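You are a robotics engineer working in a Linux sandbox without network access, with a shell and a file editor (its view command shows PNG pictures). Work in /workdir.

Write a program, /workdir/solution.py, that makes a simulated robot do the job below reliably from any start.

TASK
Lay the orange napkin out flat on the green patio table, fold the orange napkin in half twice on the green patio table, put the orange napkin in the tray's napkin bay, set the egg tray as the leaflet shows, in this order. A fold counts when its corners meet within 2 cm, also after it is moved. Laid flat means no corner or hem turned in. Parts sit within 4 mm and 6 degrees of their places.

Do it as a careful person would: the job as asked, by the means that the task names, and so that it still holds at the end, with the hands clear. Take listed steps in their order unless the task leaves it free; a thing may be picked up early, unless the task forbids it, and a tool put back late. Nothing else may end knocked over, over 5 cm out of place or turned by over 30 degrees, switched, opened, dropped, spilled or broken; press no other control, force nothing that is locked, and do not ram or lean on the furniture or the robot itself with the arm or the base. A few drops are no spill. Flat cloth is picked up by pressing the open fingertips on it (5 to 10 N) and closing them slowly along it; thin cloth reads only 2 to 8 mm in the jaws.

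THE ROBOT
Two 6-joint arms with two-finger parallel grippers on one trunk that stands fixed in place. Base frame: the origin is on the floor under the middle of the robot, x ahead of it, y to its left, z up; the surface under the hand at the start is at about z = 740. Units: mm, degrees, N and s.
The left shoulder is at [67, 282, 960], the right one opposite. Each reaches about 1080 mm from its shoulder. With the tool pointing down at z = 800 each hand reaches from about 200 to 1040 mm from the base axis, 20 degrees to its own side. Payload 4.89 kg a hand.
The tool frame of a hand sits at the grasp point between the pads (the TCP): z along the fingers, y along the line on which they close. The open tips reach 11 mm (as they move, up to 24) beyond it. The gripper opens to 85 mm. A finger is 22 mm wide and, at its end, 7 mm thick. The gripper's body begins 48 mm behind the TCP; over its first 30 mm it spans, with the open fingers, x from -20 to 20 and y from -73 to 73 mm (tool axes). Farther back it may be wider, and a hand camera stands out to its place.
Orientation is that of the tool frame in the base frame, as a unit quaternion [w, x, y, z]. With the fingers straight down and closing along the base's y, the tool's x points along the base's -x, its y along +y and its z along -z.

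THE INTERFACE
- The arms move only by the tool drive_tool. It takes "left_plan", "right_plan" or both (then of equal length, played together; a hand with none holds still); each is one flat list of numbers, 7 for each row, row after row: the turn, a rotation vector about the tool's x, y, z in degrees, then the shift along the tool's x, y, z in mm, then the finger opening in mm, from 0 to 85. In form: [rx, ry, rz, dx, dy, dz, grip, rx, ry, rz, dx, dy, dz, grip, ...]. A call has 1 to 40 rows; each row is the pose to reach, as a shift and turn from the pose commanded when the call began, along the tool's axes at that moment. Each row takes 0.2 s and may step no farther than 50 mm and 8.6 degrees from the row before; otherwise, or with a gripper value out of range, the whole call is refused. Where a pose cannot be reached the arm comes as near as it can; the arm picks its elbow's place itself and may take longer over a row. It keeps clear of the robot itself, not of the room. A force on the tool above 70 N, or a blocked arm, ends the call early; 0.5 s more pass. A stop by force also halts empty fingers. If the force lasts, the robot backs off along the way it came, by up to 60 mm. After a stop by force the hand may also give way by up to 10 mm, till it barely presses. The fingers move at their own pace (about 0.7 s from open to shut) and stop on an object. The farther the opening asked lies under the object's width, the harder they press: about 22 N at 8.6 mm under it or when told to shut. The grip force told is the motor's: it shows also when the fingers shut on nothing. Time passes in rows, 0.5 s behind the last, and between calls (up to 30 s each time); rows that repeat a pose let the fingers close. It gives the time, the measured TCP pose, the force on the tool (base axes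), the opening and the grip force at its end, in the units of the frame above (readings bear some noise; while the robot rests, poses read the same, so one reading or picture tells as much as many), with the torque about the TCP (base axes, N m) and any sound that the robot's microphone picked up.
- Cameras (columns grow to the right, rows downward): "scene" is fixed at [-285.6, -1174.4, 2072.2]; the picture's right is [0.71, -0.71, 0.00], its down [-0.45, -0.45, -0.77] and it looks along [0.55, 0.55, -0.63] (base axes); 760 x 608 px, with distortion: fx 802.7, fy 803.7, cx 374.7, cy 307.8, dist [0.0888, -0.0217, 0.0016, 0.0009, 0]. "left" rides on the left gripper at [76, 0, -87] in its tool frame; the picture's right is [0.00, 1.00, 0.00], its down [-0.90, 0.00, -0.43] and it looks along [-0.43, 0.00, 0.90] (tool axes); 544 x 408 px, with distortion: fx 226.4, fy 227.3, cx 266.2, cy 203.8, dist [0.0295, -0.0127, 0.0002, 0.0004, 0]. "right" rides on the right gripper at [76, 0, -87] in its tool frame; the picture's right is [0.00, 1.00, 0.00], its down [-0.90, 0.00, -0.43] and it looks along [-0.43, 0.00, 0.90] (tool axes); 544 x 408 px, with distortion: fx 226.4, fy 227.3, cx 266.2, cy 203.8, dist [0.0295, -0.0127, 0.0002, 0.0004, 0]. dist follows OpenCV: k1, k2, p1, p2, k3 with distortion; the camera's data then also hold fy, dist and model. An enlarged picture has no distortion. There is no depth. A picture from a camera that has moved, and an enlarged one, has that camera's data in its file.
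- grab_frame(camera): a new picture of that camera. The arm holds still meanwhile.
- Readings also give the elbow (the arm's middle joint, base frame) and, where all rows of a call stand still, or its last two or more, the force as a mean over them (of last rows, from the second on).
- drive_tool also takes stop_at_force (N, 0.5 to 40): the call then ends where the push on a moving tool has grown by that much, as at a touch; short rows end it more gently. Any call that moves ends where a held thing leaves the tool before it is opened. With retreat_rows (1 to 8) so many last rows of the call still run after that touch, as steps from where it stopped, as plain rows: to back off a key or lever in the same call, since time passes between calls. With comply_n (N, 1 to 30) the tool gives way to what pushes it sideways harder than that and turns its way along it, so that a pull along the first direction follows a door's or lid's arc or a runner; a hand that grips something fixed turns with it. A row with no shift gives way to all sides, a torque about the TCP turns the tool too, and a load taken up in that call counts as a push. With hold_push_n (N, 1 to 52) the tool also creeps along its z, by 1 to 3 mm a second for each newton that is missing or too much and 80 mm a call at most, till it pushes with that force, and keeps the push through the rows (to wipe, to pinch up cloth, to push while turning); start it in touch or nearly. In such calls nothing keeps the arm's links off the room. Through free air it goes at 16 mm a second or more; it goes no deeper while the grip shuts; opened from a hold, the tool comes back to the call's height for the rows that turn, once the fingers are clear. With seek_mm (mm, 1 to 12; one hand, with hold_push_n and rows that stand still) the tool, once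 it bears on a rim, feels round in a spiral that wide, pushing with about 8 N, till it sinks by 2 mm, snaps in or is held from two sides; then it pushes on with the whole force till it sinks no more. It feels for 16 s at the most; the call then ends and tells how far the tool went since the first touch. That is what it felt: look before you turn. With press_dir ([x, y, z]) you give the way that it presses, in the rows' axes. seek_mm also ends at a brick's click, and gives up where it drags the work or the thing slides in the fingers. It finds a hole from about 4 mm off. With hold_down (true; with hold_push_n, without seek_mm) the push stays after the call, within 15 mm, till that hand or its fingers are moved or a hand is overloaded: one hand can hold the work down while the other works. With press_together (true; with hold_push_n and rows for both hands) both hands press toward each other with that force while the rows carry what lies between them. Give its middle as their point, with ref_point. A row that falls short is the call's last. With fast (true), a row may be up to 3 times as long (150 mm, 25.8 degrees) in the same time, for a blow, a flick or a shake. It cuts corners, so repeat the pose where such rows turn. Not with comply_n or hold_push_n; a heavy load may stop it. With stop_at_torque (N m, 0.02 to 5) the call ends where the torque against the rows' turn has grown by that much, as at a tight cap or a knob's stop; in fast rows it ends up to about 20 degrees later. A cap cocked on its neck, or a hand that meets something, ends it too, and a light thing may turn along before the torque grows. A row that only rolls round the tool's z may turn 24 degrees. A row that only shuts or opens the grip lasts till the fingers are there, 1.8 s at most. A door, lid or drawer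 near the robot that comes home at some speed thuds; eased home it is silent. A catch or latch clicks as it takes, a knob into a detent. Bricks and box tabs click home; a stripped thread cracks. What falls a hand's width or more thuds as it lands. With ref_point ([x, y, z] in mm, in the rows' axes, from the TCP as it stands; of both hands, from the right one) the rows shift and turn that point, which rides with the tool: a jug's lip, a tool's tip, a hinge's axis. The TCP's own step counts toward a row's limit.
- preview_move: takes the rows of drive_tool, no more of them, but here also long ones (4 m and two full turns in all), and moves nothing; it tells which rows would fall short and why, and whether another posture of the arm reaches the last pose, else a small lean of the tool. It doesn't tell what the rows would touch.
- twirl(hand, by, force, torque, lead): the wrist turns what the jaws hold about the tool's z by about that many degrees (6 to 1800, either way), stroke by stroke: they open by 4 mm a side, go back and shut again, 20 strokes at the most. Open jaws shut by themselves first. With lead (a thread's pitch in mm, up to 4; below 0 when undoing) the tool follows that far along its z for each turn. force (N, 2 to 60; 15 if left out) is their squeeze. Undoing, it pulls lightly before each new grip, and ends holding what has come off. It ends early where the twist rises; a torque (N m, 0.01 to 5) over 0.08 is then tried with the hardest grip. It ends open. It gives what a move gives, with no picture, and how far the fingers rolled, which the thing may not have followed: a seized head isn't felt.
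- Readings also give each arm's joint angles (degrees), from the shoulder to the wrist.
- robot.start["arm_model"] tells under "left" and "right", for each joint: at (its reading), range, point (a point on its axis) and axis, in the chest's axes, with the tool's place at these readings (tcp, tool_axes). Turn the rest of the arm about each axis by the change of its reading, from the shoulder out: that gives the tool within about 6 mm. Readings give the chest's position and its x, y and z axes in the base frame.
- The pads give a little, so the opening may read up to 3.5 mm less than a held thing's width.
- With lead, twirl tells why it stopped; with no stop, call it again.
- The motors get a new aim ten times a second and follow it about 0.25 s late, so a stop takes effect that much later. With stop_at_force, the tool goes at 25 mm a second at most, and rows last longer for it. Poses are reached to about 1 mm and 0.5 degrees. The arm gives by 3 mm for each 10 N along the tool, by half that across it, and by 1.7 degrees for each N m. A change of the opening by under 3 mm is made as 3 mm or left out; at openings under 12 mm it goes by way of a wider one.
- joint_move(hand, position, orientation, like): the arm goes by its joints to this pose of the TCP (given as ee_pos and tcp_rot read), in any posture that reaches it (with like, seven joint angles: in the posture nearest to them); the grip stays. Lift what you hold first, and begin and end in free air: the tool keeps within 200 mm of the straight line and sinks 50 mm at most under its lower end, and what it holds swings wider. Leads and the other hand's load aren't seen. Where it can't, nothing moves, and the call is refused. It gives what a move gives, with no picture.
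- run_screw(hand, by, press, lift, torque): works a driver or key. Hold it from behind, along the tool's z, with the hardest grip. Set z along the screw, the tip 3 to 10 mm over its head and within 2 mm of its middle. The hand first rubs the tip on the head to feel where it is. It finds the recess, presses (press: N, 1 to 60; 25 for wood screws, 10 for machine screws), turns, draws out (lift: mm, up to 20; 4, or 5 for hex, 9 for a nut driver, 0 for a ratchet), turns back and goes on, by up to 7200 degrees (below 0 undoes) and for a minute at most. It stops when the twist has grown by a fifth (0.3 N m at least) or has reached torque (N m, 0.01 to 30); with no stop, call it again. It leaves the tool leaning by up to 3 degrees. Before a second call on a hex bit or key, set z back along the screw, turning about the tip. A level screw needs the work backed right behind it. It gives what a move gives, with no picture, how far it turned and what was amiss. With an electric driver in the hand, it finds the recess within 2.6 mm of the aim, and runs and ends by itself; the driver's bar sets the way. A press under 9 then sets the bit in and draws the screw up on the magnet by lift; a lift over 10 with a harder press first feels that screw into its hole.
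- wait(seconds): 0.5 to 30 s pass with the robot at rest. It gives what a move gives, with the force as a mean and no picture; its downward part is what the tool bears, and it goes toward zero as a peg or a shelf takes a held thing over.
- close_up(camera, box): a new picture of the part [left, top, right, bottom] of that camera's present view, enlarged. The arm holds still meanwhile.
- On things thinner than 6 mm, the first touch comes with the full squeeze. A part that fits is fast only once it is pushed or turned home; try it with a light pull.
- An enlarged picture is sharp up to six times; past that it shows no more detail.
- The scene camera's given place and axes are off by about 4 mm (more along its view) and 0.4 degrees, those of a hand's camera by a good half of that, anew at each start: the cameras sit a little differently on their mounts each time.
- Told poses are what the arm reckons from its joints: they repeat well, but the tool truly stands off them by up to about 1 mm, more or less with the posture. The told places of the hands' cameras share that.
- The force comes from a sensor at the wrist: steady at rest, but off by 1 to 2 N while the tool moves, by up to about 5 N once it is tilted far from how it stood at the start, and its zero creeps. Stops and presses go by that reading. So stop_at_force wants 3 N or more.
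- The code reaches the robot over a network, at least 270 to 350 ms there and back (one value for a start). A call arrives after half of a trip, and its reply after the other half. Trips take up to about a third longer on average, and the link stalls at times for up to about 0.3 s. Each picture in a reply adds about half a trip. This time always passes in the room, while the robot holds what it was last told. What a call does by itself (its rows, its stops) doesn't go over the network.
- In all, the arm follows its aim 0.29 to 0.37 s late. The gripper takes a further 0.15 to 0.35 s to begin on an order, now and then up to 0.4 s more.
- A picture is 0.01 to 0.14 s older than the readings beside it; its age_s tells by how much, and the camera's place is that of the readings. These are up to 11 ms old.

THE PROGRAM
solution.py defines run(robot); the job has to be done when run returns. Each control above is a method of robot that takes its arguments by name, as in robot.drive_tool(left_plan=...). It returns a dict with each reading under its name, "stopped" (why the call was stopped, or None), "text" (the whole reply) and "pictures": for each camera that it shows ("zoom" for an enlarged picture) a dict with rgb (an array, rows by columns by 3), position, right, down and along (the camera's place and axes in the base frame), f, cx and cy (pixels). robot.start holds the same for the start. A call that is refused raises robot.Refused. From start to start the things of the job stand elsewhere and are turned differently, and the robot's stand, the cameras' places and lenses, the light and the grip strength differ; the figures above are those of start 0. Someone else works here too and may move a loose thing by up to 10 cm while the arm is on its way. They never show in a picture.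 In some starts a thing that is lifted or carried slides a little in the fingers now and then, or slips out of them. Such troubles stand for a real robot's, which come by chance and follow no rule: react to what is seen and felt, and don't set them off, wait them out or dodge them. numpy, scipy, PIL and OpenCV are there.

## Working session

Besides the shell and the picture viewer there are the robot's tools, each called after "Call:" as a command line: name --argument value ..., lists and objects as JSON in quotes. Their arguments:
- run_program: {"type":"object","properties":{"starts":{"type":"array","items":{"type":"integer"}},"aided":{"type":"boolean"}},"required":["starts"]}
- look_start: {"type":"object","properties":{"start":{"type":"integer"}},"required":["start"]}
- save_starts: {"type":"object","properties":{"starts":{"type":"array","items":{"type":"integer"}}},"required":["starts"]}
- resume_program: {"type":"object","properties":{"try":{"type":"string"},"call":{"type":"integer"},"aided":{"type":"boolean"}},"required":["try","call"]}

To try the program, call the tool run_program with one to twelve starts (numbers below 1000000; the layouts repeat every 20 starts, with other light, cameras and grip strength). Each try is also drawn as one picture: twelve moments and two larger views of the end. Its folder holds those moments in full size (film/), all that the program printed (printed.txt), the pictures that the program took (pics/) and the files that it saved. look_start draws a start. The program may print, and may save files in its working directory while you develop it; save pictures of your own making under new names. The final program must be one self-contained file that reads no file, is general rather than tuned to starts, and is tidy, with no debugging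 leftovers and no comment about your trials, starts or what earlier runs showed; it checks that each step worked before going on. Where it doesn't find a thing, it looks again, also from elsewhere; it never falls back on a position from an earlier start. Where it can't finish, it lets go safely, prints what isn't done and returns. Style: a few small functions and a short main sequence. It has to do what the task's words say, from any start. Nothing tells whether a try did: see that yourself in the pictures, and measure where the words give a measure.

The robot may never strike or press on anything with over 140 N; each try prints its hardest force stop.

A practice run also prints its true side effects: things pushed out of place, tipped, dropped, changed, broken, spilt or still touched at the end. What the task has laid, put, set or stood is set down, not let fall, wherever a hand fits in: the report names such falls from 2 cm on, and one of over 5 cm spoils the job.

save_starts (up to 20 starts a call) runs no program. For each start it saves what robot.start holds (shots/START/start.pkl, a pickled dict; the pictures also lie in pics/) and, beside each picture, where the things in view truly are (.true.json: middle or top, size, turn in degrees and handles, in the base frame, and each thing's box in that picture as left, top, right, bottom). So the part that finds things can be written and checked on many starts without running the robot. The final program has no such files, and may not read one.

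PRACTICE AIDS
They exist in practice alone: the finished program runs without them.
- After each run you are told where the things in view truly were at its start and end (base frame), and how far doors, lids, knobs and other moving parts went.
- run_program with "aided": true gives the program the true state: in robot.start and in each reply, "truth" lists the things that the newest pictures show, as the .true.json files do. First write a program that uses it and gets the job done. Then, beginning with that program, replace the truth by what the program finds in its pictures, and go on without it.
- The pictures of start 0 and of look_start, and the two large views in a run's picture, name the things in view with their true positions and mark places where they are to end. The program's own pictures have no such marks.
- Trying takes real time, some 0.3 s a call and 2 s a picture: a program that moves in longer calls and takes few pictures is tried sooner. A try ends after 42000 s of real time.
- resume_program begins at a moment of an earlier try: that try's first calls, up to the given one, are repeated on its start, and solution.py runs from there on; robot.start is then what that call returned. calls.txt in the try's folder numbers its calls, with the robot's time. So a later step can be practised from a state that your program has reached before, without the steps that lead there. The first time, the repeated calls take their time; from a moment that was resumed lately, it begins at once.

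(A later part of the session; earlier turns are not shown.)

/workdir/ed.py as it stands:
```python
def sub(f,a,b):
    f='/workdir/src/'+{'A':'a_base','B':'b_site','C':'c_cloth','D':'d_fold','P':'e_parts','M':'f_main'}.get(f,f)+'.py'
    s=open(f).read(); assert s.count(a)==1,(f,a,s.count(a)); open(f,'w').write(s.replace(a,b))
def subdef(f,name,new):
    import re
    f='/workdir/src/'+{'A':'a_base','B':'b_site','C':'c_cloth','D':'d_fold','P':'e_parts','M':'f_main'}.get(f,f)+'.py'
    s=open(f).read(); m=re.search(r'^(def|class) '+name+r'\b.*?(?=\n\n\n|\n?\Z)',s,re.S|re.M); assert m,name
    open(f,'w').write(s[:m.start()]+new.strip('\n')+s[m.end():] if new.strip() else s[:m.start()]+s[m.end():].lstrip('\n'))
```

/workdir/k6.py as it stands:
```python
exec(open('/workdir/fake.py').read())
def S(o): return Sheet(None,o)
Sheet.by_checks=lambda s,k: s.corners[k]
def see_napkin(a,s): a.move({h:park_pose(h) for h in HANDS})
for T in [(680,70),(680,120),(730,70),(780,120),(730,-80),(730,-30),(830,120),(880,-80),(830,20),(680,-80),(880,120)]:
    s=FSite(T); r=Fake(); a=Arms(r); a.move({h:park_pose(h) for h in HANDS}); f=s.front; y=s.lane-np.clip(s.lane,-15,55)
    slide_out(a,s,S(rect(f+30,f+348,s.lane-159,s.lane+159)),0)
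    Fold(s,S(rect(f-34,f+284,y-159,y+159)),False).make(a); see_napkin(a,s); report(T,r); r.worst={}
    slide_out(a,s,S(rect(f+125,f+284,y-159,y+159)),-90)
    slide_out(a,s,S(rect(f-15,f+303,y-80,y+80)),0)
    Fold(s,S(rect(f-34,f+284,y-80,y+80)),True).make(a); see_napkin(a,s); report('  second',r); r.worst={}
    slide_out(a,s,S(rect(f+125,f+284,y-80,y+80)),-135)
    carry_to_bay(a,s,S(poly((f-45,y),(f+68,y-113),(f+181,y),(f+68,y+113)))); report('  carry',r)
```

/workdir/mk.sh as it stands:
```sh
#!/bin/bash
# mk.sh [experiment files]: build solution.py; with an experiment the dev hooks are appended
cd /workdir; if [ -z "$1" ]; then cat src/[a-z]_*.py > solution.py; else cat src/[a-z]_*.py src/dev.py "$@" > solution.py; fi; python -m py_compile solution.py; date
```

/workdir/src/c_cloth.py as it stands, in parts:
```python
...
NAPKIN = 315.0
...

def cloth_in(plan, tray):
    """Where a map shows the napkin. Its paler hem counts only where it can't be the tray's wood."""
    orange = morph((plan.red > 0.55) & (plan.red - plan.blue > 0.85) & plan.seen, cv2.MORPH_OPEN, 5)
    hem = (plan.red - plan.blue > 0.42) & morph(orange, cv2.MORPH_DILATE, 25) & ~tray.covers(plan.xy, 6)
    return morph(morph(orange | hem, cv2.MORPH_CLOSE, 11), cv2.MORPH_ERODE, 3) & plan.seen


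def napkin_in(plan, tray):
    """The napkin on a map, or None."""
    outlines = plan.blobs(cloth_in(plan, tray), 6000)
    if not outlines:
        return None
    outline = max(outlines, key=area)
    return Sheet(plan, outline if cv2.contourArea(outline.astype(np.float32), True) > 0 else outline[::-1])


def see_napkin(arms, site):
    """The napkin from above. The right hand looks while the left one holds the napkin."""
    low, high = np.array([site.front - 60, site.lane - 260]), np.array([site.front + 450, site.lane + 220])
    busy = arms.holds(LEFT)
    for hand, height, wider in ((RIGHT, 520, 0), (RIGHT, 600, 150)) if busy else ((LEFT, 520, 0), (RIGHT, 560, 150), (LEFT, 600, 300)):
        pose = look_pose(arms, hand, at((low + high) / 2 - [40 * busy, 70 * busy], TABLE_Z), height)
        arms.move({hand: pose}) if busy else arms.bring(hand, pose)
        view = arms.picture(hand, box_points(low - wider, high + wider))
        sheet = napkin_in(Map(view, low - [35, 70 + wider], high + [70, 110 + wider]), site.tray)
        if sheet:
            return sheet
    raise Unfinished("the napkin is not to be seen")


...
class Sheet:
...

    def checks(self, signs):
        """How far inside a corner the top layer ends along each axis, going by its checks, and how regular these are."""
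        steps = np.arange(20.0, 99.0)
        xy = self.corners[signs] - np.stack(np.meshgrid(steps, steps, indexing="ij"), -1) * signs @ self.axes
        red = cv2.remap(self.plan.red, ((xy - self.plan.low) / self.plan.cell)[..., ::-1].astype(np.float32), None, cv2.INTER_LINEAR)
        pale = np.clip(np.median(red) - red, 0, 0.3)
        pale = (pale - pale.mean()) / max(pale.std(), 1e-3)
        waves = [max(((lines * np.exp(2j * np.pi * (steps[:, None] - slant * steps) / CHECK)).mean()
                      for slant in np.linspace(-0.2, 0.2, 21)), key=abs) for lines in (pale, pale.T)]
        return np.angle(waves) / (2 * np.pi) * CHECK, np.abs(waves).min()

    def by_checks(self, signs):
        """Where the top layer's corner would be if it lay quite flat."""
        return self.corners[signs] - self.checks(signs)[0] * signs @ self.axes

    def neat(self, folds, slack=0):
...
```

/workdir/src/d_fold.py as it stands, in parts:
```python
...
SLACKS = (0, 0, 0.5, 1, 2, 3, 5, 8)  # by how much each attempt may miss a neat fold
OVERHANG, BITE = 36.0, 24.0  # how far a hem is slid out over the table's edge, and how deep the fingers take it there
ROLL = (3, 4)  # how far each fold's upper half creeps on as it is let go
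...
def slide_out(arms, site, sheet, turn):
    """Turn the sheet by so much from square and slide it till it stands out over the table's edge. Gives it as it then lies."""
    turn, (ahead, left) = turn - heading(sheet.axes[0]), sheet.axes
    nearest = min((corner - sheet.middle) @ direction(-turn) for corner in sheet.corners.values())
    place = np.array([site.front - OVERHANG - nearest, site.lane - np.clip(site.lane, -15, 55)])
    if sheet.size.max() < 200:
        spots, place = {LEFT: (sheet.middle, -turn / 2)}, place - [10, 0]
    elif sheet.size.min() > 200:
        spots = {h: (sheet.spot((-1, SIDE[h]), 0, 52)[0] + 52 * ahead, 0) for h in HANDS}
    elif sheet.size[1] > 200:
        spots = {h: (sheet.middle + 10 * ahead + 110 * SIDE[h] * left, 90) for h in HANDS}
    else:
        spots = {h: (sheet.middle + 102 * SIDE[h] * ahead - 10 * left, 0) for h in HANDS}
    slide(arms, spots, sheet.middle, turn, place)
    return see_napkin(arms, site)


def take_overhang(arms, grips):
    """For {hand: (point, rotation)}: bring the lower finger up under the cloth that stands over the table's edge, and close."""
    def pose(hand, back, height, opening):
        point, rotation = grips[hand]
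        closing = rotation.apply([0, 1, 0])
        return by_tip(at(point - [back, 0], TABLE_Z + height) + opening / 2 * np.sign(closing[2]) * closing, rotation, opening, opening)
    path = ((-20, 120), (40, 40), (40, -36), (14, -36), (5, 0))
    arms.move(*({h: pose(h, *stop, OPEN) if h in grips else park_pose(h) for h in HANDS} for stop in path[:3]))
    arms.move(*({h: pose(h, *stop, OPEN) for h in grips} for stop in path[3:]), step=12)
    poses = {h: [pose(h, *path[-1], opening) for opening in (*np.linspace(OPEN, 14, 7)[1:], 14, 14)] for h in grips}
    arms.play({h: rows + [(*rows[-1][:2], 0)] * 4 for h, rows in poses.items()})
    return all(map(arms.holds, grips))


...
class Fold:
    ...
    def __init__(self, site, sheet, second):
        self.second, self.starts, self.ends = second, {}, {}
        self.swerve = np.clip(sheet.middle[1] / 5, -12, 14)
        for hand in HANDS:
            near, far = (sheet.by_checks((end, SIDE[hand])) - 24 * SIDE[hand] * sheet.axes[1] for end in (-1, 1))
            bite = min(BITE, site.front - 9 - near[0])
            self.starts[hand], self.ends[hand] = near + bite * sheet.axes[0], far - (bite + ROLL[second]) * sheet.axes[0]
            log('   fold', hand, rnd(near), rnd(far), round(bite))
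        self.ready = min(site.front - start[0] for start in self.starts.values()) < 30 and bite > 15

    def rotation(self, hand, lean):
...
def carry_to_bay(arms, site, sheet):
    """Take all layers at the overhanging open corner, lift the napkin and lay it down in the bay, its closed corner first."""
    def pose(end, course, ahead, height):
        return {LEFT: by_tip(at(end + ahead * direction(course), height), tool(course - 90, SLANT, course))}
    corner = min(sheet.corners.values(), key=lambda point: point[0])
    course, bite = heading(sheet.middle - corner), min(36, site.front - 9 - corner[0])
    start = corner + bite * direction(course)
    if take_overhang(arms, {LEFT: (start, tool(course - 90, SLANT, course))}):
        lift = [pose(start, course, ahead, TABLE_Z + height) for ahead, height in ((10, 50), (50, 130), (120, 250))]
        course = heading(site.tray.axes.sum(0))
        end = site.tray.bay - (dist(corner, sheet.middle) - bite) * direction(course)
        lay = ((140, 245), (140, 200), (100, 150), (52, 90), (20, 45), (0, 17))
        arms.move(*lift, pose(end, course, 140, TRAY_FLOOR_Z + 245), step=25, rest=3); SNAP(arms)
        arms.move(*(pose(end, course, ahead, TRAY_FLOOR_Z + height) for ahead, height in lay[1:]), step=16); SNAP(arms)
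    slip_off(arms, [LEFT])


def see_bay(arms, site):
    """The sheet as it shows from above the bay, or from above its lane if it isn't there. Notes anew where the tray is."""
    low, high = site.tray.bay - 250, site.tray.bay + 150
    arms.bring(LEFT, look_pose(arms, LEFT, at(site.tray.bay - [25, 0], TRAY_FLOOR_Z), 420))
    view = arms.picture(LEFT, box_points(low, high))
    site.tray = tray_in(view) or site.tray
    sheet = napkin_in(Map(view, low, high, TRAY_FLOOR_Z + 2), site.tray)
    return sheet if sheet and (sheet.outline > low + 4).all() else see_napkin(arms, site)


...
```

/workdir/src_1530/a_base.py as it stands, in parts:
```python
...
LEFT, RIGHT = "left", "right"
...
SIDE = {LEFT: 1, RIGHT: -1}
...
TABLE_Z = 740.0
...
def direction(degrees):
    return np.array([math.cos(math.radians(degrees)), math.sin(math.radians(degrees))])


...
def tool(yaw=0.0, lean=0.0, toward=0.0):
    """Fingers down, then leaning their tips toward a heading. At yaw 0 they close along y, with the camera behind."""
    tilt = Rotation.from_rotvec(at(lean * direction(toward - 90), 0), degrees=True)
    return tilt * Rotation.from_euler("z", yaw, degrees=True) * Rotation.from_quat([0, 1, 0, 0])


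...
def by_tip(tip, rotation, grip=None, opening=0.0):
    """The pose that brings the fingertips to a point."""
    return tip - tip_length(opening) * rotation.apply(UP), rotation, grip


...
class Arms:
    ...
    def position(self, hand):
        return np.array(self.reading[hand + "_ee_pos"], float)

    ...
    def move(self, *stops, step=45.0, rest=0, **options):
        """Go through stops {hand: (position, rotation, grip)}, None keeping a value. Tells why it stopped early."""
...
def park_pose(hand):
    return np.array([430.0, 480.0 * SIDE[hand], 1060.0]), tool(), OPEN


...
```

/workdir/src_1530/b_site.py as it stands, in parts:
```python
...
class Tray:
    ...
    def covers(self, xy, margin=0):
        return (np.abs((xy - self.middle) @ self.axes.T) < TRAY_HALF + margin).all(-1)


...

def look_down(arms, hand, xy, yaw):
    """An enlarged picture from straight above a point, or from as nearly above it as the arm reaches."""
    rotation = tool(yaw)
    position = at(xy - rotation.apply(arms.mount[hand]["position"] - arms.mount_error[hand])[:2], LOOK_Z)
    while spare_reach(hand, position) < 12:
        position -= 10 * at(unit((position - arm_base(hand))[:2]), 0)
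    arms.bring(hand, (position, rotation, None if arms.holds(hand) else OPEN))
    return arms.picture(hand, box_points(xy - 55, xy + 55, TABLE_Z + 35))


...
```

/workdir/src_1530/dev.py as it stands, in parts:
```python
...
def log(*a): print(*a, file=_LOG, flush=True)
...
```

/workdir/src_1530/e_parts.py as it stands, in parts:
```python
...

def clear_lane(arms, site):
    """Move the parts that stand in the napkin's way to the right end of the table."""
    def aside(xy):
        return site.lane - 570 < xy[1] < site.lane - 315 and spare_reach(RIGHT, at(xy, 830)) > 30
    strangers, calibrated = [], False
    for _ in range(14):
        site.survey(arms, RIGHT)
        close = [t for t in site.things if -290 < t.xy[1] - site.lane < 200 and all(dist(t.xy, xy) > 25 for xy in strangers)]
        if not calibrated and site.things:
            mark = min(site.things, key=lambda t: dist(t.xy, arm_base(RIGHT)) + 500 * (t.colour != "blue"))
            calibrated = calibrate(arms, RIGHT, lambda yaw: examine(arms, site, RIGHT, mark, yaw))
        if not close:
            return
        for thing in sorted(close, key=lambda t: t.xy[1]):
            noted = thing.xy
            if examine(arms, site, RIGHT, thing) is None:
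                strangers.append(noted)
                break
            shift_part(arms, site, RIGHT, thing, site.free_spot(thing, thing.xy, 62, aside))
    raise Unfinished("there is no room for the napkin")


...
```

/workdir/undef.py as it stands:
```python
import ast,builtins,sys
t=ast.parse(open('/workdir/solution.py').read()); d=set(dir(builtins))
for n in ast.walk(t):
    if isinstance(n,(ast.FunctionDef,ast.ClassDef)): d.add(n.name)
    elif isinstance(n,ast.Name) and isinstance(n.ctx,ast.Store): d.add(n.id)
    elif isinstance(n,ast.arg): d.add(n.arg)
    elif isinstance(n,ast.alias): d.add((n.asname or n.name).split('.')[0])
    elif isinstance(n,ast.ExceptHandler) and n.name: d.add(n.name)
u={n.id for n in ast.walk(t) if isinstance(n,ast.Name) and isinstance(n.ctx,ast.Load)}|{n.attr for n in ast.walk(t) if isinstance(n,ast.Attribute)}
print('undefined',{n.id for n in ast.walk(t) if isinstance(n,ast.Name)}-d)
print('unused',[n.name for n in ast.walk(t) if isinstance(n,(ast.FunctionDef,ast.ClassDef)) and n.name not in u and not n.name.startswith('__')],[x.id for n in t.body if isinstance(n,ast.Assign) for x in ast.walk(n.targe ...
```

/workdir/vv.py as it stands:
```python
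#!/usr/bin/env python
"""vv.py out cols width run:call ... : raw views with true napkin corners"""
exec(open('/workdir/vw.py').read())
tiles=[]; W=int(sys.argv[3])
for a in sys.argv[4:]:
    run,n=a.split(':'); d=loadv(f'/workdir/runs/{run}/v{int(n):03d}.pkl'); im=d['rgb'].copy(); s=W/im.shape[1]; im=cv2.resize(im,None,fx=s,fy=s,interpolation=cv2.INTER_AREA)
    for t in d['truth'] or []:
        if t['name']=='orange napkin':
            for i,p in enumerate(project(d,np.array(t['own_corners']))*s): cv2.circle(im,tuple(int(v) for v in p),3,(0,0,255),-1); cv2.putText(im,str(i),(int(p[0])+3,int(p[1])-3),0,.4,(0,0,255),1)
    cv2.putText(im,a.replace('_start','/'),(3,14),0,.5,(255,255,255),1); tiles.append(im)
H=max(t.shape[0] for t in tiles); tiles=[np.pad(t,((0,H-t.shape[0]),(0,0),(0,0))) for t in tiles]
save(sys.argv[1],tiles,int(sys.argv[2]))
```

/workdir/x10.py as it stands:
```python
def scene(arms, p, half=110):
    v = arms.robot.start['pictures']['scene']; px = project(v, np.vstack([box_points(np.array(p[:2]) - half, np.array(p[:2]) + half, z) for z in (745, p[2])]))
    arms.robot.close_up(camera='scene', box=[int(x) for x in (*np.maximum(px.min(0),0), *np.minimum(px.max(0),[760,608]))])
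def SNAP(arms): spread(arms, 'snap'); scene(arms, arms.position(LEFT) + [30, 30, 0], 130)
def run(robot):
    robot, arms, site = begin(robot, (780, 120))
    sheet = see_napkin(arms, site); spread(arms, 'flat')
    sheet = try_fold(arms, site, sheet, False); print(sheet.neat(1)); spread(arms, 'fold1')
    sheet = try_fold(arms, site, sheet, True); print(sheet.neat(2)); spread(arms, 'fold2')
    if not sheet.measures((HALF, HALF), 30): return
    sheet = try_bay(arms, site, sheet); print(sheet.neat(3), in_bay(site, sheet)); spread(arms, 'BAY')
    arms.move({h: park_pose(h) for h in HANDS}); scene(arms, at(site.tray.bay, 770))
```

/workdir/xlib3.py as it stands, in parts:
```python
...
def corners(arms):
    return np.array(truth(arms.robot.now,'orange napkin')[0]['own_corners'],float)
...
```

```bash
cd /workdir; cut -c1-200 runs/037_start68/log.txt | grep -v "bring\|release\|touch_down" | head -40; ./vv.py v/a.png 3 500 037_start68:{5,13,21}
```

```text
#1 __init__ grab_frame [[768, -37, 750], [459, -32, 751], [456, 278, 741], [765, 266, 754]] 0.99 754.0
#2 __init__ grab_frame [[768, -37, 750], [459, -32, 751], [456, 278, 741], [765, 266, 754]] 0.99 754.0
#3 __init__ grab_frame [[768, -37, 750], [459, -32, 751], [456, 278, 741], [765, 266, 754]] 0.99 754.0
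#5 see_napkin close_up [[768, -37, 750], [459, -32, 751], [456, 278, 741], [765, 266, 754]] 0.99 754.0
   sheet [318, 318] area 0.993 gap 8 blunt [5, 1, 1, 6] turn 0 [[453, -43], [453, 275], [769, -40], [769, 273]]
#6 slide t=264.4 r=8 L[504.7, 222.7, 790.1] F[1.1, -0.6, -0.2] w55.9 g0.1 R[505.5, 9.6, 791.3] F[-0.1, 0.2, 0.5] w55.2 g0.1  [[768, -37, 750], [459, -32, 751], [456, 278, 741], [765, 266, 754]]
#10 slide t=273.8 r=26 L[441.8, 182.0, 760.7] F[2.6, 0.4, 5.5] w56.4 g1.6 R[441.7, -31.7, 761.2] F[1.2, 1.4, 4.1] w55.7 g0.9  [[706, -78, 750], [400, -74, 725], [402, 237, 720], [703, 229, 755]]
#11 slide t=275.5 r=31 L[441.5, 181.8, 858.8] F[0.5, -0.2, -0.5] w55.9 g0.0 R[441.2, -32.2, 859.0] F[0.1, 0.4, 0.2] w55.2 g0.1  [[706, -78, 750], [401, -73, 725], [403, 237, 719], [702, 229, 755]]
#13 see_napkin close_up [[706, -78, 750], [401, -73, 725], [403, 237, 719], [702, 229, 755]] 0.95 755.0
   sheet [307, 331] area 0.932 gap 14 blunt [7, 2, 1, 8] turn 0 [[406, -89], [411, 242], [706, -82], [707, 234]]
   fold left [427, 212] [704, 212] -11
   fold right [390, -58] [708, -54] 24
#14 take_overhang t=284.5 r=38 L[401.1, 208.9, 739.2] F[-0.1, 1.0, -1.0] w85.2 g0.0 R[399.1, -62.3, 742.9] F[0.0, -0.4, 2.2] w85.2 g0.1  [[706, -78, 750], [401, -73, 725], [403, 237, 719], [702, 229, 
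#15 take_overhang t=286.9 r=42 L[436.6, 209.2, 775.2] F[0.3, 1.5, -0.8] w85.2 g0.2 R[434.3, -60.5, 775.1] F[-0.3, -0.7, 1.6] w85.2 g0.0  [[706, -78, 750], [408, -74, 746], [401, 233, 735], [703, 229, 
#16 take_overhang t=290.9 r=57 L[401.3, 205.5, 763.0] F[0.6, 1.8, -1.0] w0.0 g31.0 R[399.4, -63.8, 763.0] F[0.0, -0.8, 2.0] w0.0 g31.3  [[706, -78, 750], [407, -72, 719], [401, 235, 723], [703, 229, 7
#17 slip_off t=292.8 r=60 L[405.6, 205.5, 767.2] F[0.0, 2.3, -0.4] w24.0 g0.0 R[404.1, -63.5, 767.5] F[-0.4, -0.8, 1.8] w24.0 g0.0  [[706, -78, 750], [407, -72, 719], [401, 235, 723], [703, 229, 755]]
#18 slip_off t=295.4 r=62 L[384.7, 197.1, 876.9] F[-0.5, 1.9, -1.3] w24.0 g0.0 R[382.8, -72.5, 876.5] F[-0.4, -0.5, 1.6] w24.0 g0.0  [[706, -78, 750], [407, -72, 719], [401, 235, 723], [703, 229, 755]
#22 see_napkin close_up [[706, -78, 750], [407, -72, 719], [401, 235, 723], [703, 229, 755]] 0.94 755.0
   sheet [303, 325] area 0.931 gap 11 blunt [6, 8, 1, 7] turn 0 [[407, -86], [405, 239], [705, -82], [706, 235]]
   fold left [388, 212] [704, 213] 24
   fold right [389, -55] [707, -55] 24
#23 take_overhang t=311.4 r=75 L[398.4, 209.8, 739.7] F[-0.1, 1.9, -0.3] w85.2 g0.1 R[400.6, -57.3, 742.1] F[0.0, -0.8, 2.3] w85.2 g0.2  [[706, -78, 750], [407, -72, 719], [401, 235, 723], [703, 229, 
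#24 take_overhang t=313.9 r=79 L[432.4, 209.4, 774.6] F[-0.6, 1.8, -1.0] w85.2 g0.0 R[433.7, -57.5, 775.2] F[-0.4, -0.9, 1.7] w85.2 g0.0  [[706, -78, 750], [407, -72, 719], [400, 234, 741], [703, 229,
#25 take_overhang t=318.9 r=94 L[397.5, 205.9, 763.7] F[-0.5, 1.7, -1.1] w1.2 g38.7 R[397.4, -61.0, 763.5] F[0.2, -0.5, 1.9] w0.0 g31.4  [[706, -78, 750], [406, -72, 720], [408, 232, 752], [703, 229, 
#26 slip_off t=320.7 r=100 L[401.7, 205.7, 767.9] F[-0.9, 1.4, -1.0] w24.0 g0.0 R[402.3, -61.2, 766.8] F[-0.2, -0.9, 1.7] w24.0 g0.1  [[706, -78, 750], [406, -72, 720], [402, 230, 749], [703, 229, 755
#27 slip_off t=323.4 r=107 L[381.0, 197.3, 877.7] F[-0.2, 2.0, -0.6] w24.0 g0.1 R[381.0, -68.9, 877.8] F[-0.2, -0.9, 1.6] w24.0 g0.1  [[706, -78, 750], [406, -72, 719], [399, 234, 726], [703, 229, 755
#31 see_napkin close_up [[706, -78, 750], [406, -72, 719], [399, 234, 726], [703, 229, 755]] 0.94 755.0
   sheet [308, 325] area 0.934 gap 14 blunt [5, 10, 1, 7] turn 0 [[407, -86], [402, 239], [706, -82], [706, 235]]
   fold left [388, 212] [704, 213] 24
   fold right [389, -55] [707, -55] 24
#32 take_overhang t=338.5 r=120 L[398.2, 209.3, 739.4] F[-0.4, 1.2, -0.3] w85.2 g0.0 R[398.4, -57.4, 742.2] F[0.1, -0.7, 2.3] w85.2 g0.1  [[706, -78, 750], [406, -72, 719], [399, 234, 726], [703, 229,
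#33 take_overhang t=340.9 r=123 L[432.0, 208.8, 775.4] F[0.2, 1.6, -0.7] w85.2 g0.2 R[433.5, -58.4, 775.0] F[-0.2, -0.8, 1.6] w85.2 g0.0  [[706, -78, 750], [406, -72, 719], [399, 232, 747], [703, 229,
#34 take_overhang t=345.1 r=135 L[397.5, 206.0, 763.6] F[0.2, 1.7, -0.1] w1.7 g37.9 R[399.5, -60.9, 763.0] F[0.2, -0.8, 2.2] w0.0 g31.5  [[706, -78, 750], [406, -72, 719], [407, 229, 753], [703, 229, 
#35 slip_off t=346.9 r=140 L[401.7, 206.7, 767.6] F[-0.6, 1.5, -0.2] w24.5 g0.1 R[402.8, -61.0, 767.1] F[-0.1, -0.7, 1.6] w24.0 g0.1  [[706, -78, 750], [407, -72, 719], [403, 230, 750], [703, 229, 755
#36 slip_off t=349.6 r=146 L[380.7, 197.2, 877.9] F[-0.2, 1.4, -0.9] w24.5 g0.0 R[383.4, -69.4, 876.8] F[-0.3, -0.8, 1.6] w24.0 g0.1  [[706, -78, 750], [406, -72, 719], [399, 232, 727], [703, 229, 755
#40 see_napkin close_up [[706, -78, 750], [406, -72, 719], [399, 232, 727], [703, 229, 755]] 0.94 755.0
   sheet [305, 324] area 0.933 gap 13 blunt [5, 10, 1, 7] turn 1 [[407, -85], [401, 239], [706, -82], [706, 234]]
   fold left [387, 211] [705, 213] 24
   fold right [388, -55] [707, -55] 24
#41 take_overhang t=366.4 r=157 L[396.6, 206.9, 739.9] F[0.4, 1.7, -0.3] w84.7 g0.1 R[398.8, -57.2, 742.8] F[0.1, -0.4, 2.3] w85.2 g0.0  [[706, -78, 750], [406, -72, 719], [399, 232, 727], [703, 229, Traceback (most recent call last):
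  File "/workdir/./vv.py", line 6, in <module>
    run,n=a.split(':'); d=loadv(f'/workdir/runs/{run}/v{int(n):03d}.pkl'); im=d['rgb'].copy(); s=W/im.shape[1]; im=cv2.resize(im,None,fx=s,fy=s,interpolation=cv2.INTER_AREA)
                          ~~~~~^^^^^^^^^^^^^^^^^^^^^^^^^^^^^^^^^^^^^^^^^^
  File "<string>", line 4, in loadv
FileNotFoundError: [Errno 2] No such file or directory: '/workdir/runs/037_start68/v021.pkl'
```

View /workdir/v/a.png

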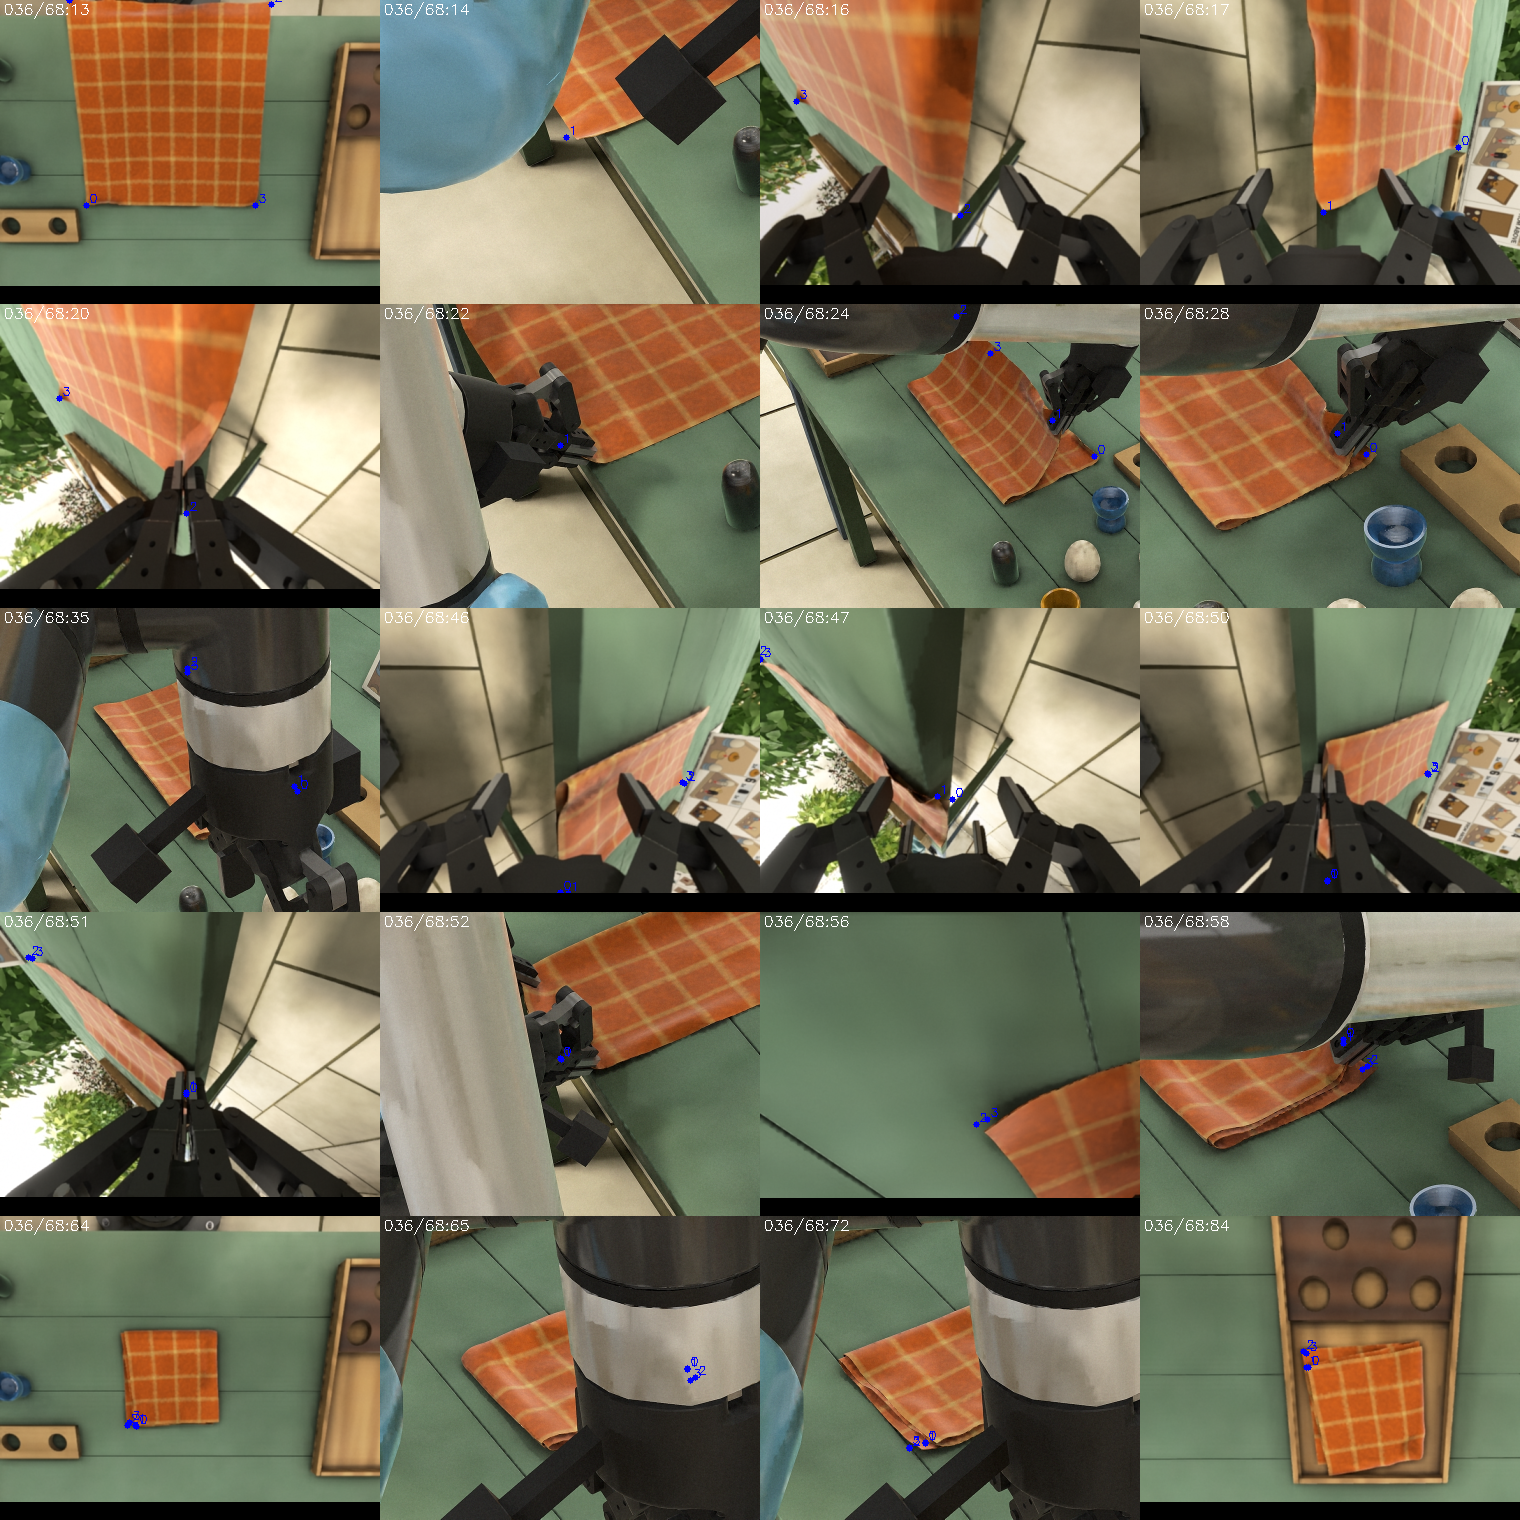

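```bash
cd /workdir && cat > /tmp/e.py <<'EOF'
from ed import *
sub('B','''def look_down(''','''def feel_front(arms, site):
    """Note where exactly the table's front edge is, by a light touch with the side of the shut fingers."""
    def pose(back, height):
        return {RIGHT: by_tip(np.array([site.front - back, site.lane - 100, TABLE_Z + height]), tool(), 0)}
    arms.move({**pose(26, 160), LEFT: park_pose(LEFT)}, pose(26, -14))
    if arms.move(pose(0, -14), step=2, stop_at_force=3):
        log('   front', site.front, arms.position(RIGHT)[0] + 11)
        site.front = arms.position(RIGHT)[0] + 11
    arms.move(pose(26, -14), pose(26, 160), {RIGHT: park_pose(RIGHT)})


def look_down(''')
sub('M','''        clear_lane(arms, site)
''','''        clear_lane(arms, site)
        feel_front(arms, site)
''')
sub('C','''def cloth_in(plan, tray):
    """Where a map shows the napkin. Its paler hem counts only where it can't be the tray's wood."""''','''def cloth_in(plan, site):
    """Where a map shows the napkin. Its paler hem counts only where it can't be the tray's wood or the floor."""''')
sub('C','~tray.covers(plan.xy, 6)','~site.tray.covers(plan.xy, 6) & (plan.xy[..., 0] > site.front + 4)')
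sub('C','''def napkin_in(plan, tray):''','''def napkin_in(plan, site):''')
sub('C','cloth_in(plan, tray), 6000','cloth_in(plan, site), 6000')
sub('C','110 + wider]), site.tray)','110 + wider]), site)')
sub('D','TRAY_FLOOR_Z + 2), site.tray)','TRAY_FLOOR_Z + 2), site)')
sub('C','''    def checks(self, signs):''','''    def checks(self, signs, corner=None):''')
sub('C','xy = self.corners[signs] - np.stack','xy = (self.corners[signs] if corner is None else corner) - np.stack')
sub('C','''    def by_checks(self, signs):
        """Where the top layer's corner would be if it lay quite flat."""
        return self.corners[signs] - self.checks(signs)[0] * signs @ self.axes
''','''    def side(self, sign):
        """The near and the far end of the top layer's left or right side, as they would lie if they were quite flat."""
        far = self.corners[1, sign] - self.checks((1, sign))[0] * (1, sign) @ self.axes
        near = far - NAPKIN * self.axes[0]
        return near - self.checks((-1, sign), near)[0] * (-1, sign) @ self.axes, far
''')
sub('D','''OVERHANG, BITE = 36.0, 24.0  # how far a hem is slid out over the table's edge, and how deep the fingers take it there''','''OVERHANG = 27.0  # a hem that is slid farther out over the table's edge droops too much
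MARGIN = 3.0  # how far before that edge the fingertips close''')
sub('D','place - [10, 0]','place - [14, 0]')
sub('D','path = ((-20, 120), (40, 40), (40, -36), (14, -36), (5, 0))','path = ((-20, 120), (40, 40), (40, -36), (5, -36), (5, 0))')
sub('D','''            near, far = (sheet.by_checks((end, SIDE[hand])) - 24 * SIDE[hand] * sheet.axes[1] for end in (-1, 1))
            bite = min(BITE, site.front - 9 - near[0])
''','''            near, far = (end - 24 * SIDE[hand] * sheet.axes[1] for end in sheet.side(SIDE[hand]))
            bite = site.front - MARGIN - near[0]
            self.ready &= 16 < bite < 33
''')
sub('D','''        self.ready = min(site.front - start[0] for start in self.starts.values()) < 30 and bite > 15
''','')
sub('D','self.second, self.starts, self.ends = second, {}, {}','self.second, self.starts, self.ends, self.ready = second, {}, {}, True')
sub('D','min(36, site.front - 9 - corner[0])','site.front - MARGIN - corner[0]')
sub('D','''    nearest = min((corner - sheet.middle) @ direction(-turn) for corner in sheet.corners.values())
''','''    nearest = min((corner - sheet.middle) @ direction(-turn) for corner in sheet.corners.values())
''')
EOF
PYTHONPATH=. python /tmp/e.py; sed -i 's/^    sheet = see_napkin(arms, site); spread(arms, .flat.)/    feel_front(arms, site); sheet = see_napkin(arms, site); spread(arms, "flat")/' x10.py; sed -i 's/^Sheet.by_checks=.*/Sheet.side=lambda s,k: (s.corners[-1,k],s.corners[1,k])/; s/f-34,f+284/f-27,f+291/g' k6.py; python k6.py | tr '\n' ' '; ./mk.sh xlib3.py x10.py; python undef.py 2>&1 | tail -3
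```

```text
(680, 70)   second   carry (680, 120)   second   carry (730, 70)   second   carry (780, 120)   second   carry (730, -80)   second   carry (730, -30)   second   carry (830, 120)   second   carry (880, -80)   second   carry (830, 20)   second   carry (680, -80)   second   carry (880, 120)   second   carry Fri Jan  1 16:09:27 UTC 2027
undefined {'flap'}
unused ['true_T', 'side_shot', 'hang_fold', 'carry2', 'after', 'wipe', 'nudge', 'iron', 'press', 'corner_drag'] []
```

Call:
resume_program --try "035_start68" --call 99 --aided true

```text
start 68: the program ran to its end; ended at 505 s after 89 calls; force stops 0; side effects: none; picture: runs/038_start68/film.png
truly, at the start (base frame, mm): orange napkin middle [702.0, 106.0, 760.0], its own corners [[666.0, 139.0, 741.0], [618.0, 57.0, 742.0], [776.0, 68.0, 741.0], [788.0, 201.0, 741.0]], 27% lying open; green patio table top [780.0, 120.0, 740.0], turned -90.0 degrees; tray's napkin bay top [699.0, 458.0, 746.0], turned -90.0 degrees; egg cup middle [637.0, -420.0, 762.0], turned -152.0 degrees; boiled egg middle [573.0, -244.0, 768.0], turned -92.0 degrees; egg cup middle [583.0, -129.0, 762.0], turned 8.0 degrees; boiled egg middle [611.0, -42.0, 768.0], turned 0.0 degrees; salt pot middle [499.0, -23.0, 767.0], turned -25.0 degrees; pepper pot middle [479.0, -130.0, 767.0], turned -6.0 degrees; honey pot middle [511.0, -296.0, 762.0], turned -95.0 degrees; honey pot lid middle [831.0, -302.0, 756.0], turned -8.0 degrees; egg tray middle [638.0, 458.0, 753.0], turned -90.0 degrees; leaflet middle [994.0, -152.0, 873.0], turned -92.0 degrees
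truly, at the end (base frame, mm): orange napkin middle [692.0, 453.0, 749.0], its own corners [[620.0, 381.0, 752.0], [626.0, 380.0, 754.0], [623.0, 379.0, 751.0], [613.0, 385.0, 757.0]], 26% lying open; green patio table top [780.0, 120.0, 740.0], turned -90.0 degrees; tray's napkin bay top [699.0, 458.0, 746.0], turned -90.0 degrees; egg cup middle [637.0, -420.0, 762.0], turned -152.0 degrees; boiled egg middle [573.0, -244.0, 768.0], turned -92.0 degrees; egg cup middle [651.0, -190.0, 762.0], turned -8.0 degrees; boiled egg middle [651.0, -289.0, 768.0], turned -30.0 degrees; salt pot middle [580.0, -359.0, 767.0], turned -25.0 degrees; pepper pot middle [496.0, -191.0, 767.0], turned -7.0 degrees; honey pot middle [511.0, -296.0, 762.0], turned -95.0 degrees; honey pot lid middle [831.0, -302.0, 756.0], turned -8.0 degrees; divider board middle [585.0, -613.0, 776.0], turned -90.0 degrees; egg tray middle [638.0, 458.0, 753.0], turned -90.0 degrees; cane plate middle [498.0, -660.0, 757.0], turned -90.0 degrees; grooved shelf board middle [635.0, -660.0, 776.0], turned -90.0 degrees; divider board middle [585.0, -707.0, 776.0], turned -90.0 degrees
flat [[768,-37,750],[459,-32,751],[456,278,741],[765,266,754]] xy 443 3d 443 top 754.0
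True
fold1 [[711,-78,748],[708,-71,747],[700,241,748],[709,232,752]] xy 319 3d 319 top 754.0
True
fold2 [[718,6,748],[718,13,749],[716,9,746],[709,0,750]] xy 16 3d 16 top 766.0
snap [[731,489,1011],[738,487,1006],[736,489,1006],[726,497,1006]] xy 16 3d 16 top 1011.0
snap [[630,392,788],[637,390,783],[634,392,783],[624,400,783]] xy 16 3d 16 top 788.0
False True
BAY [[620,381,752],[626,380,754],[623,379,751],[613,385,757]] xy 14 3d 14 top 772.0
```

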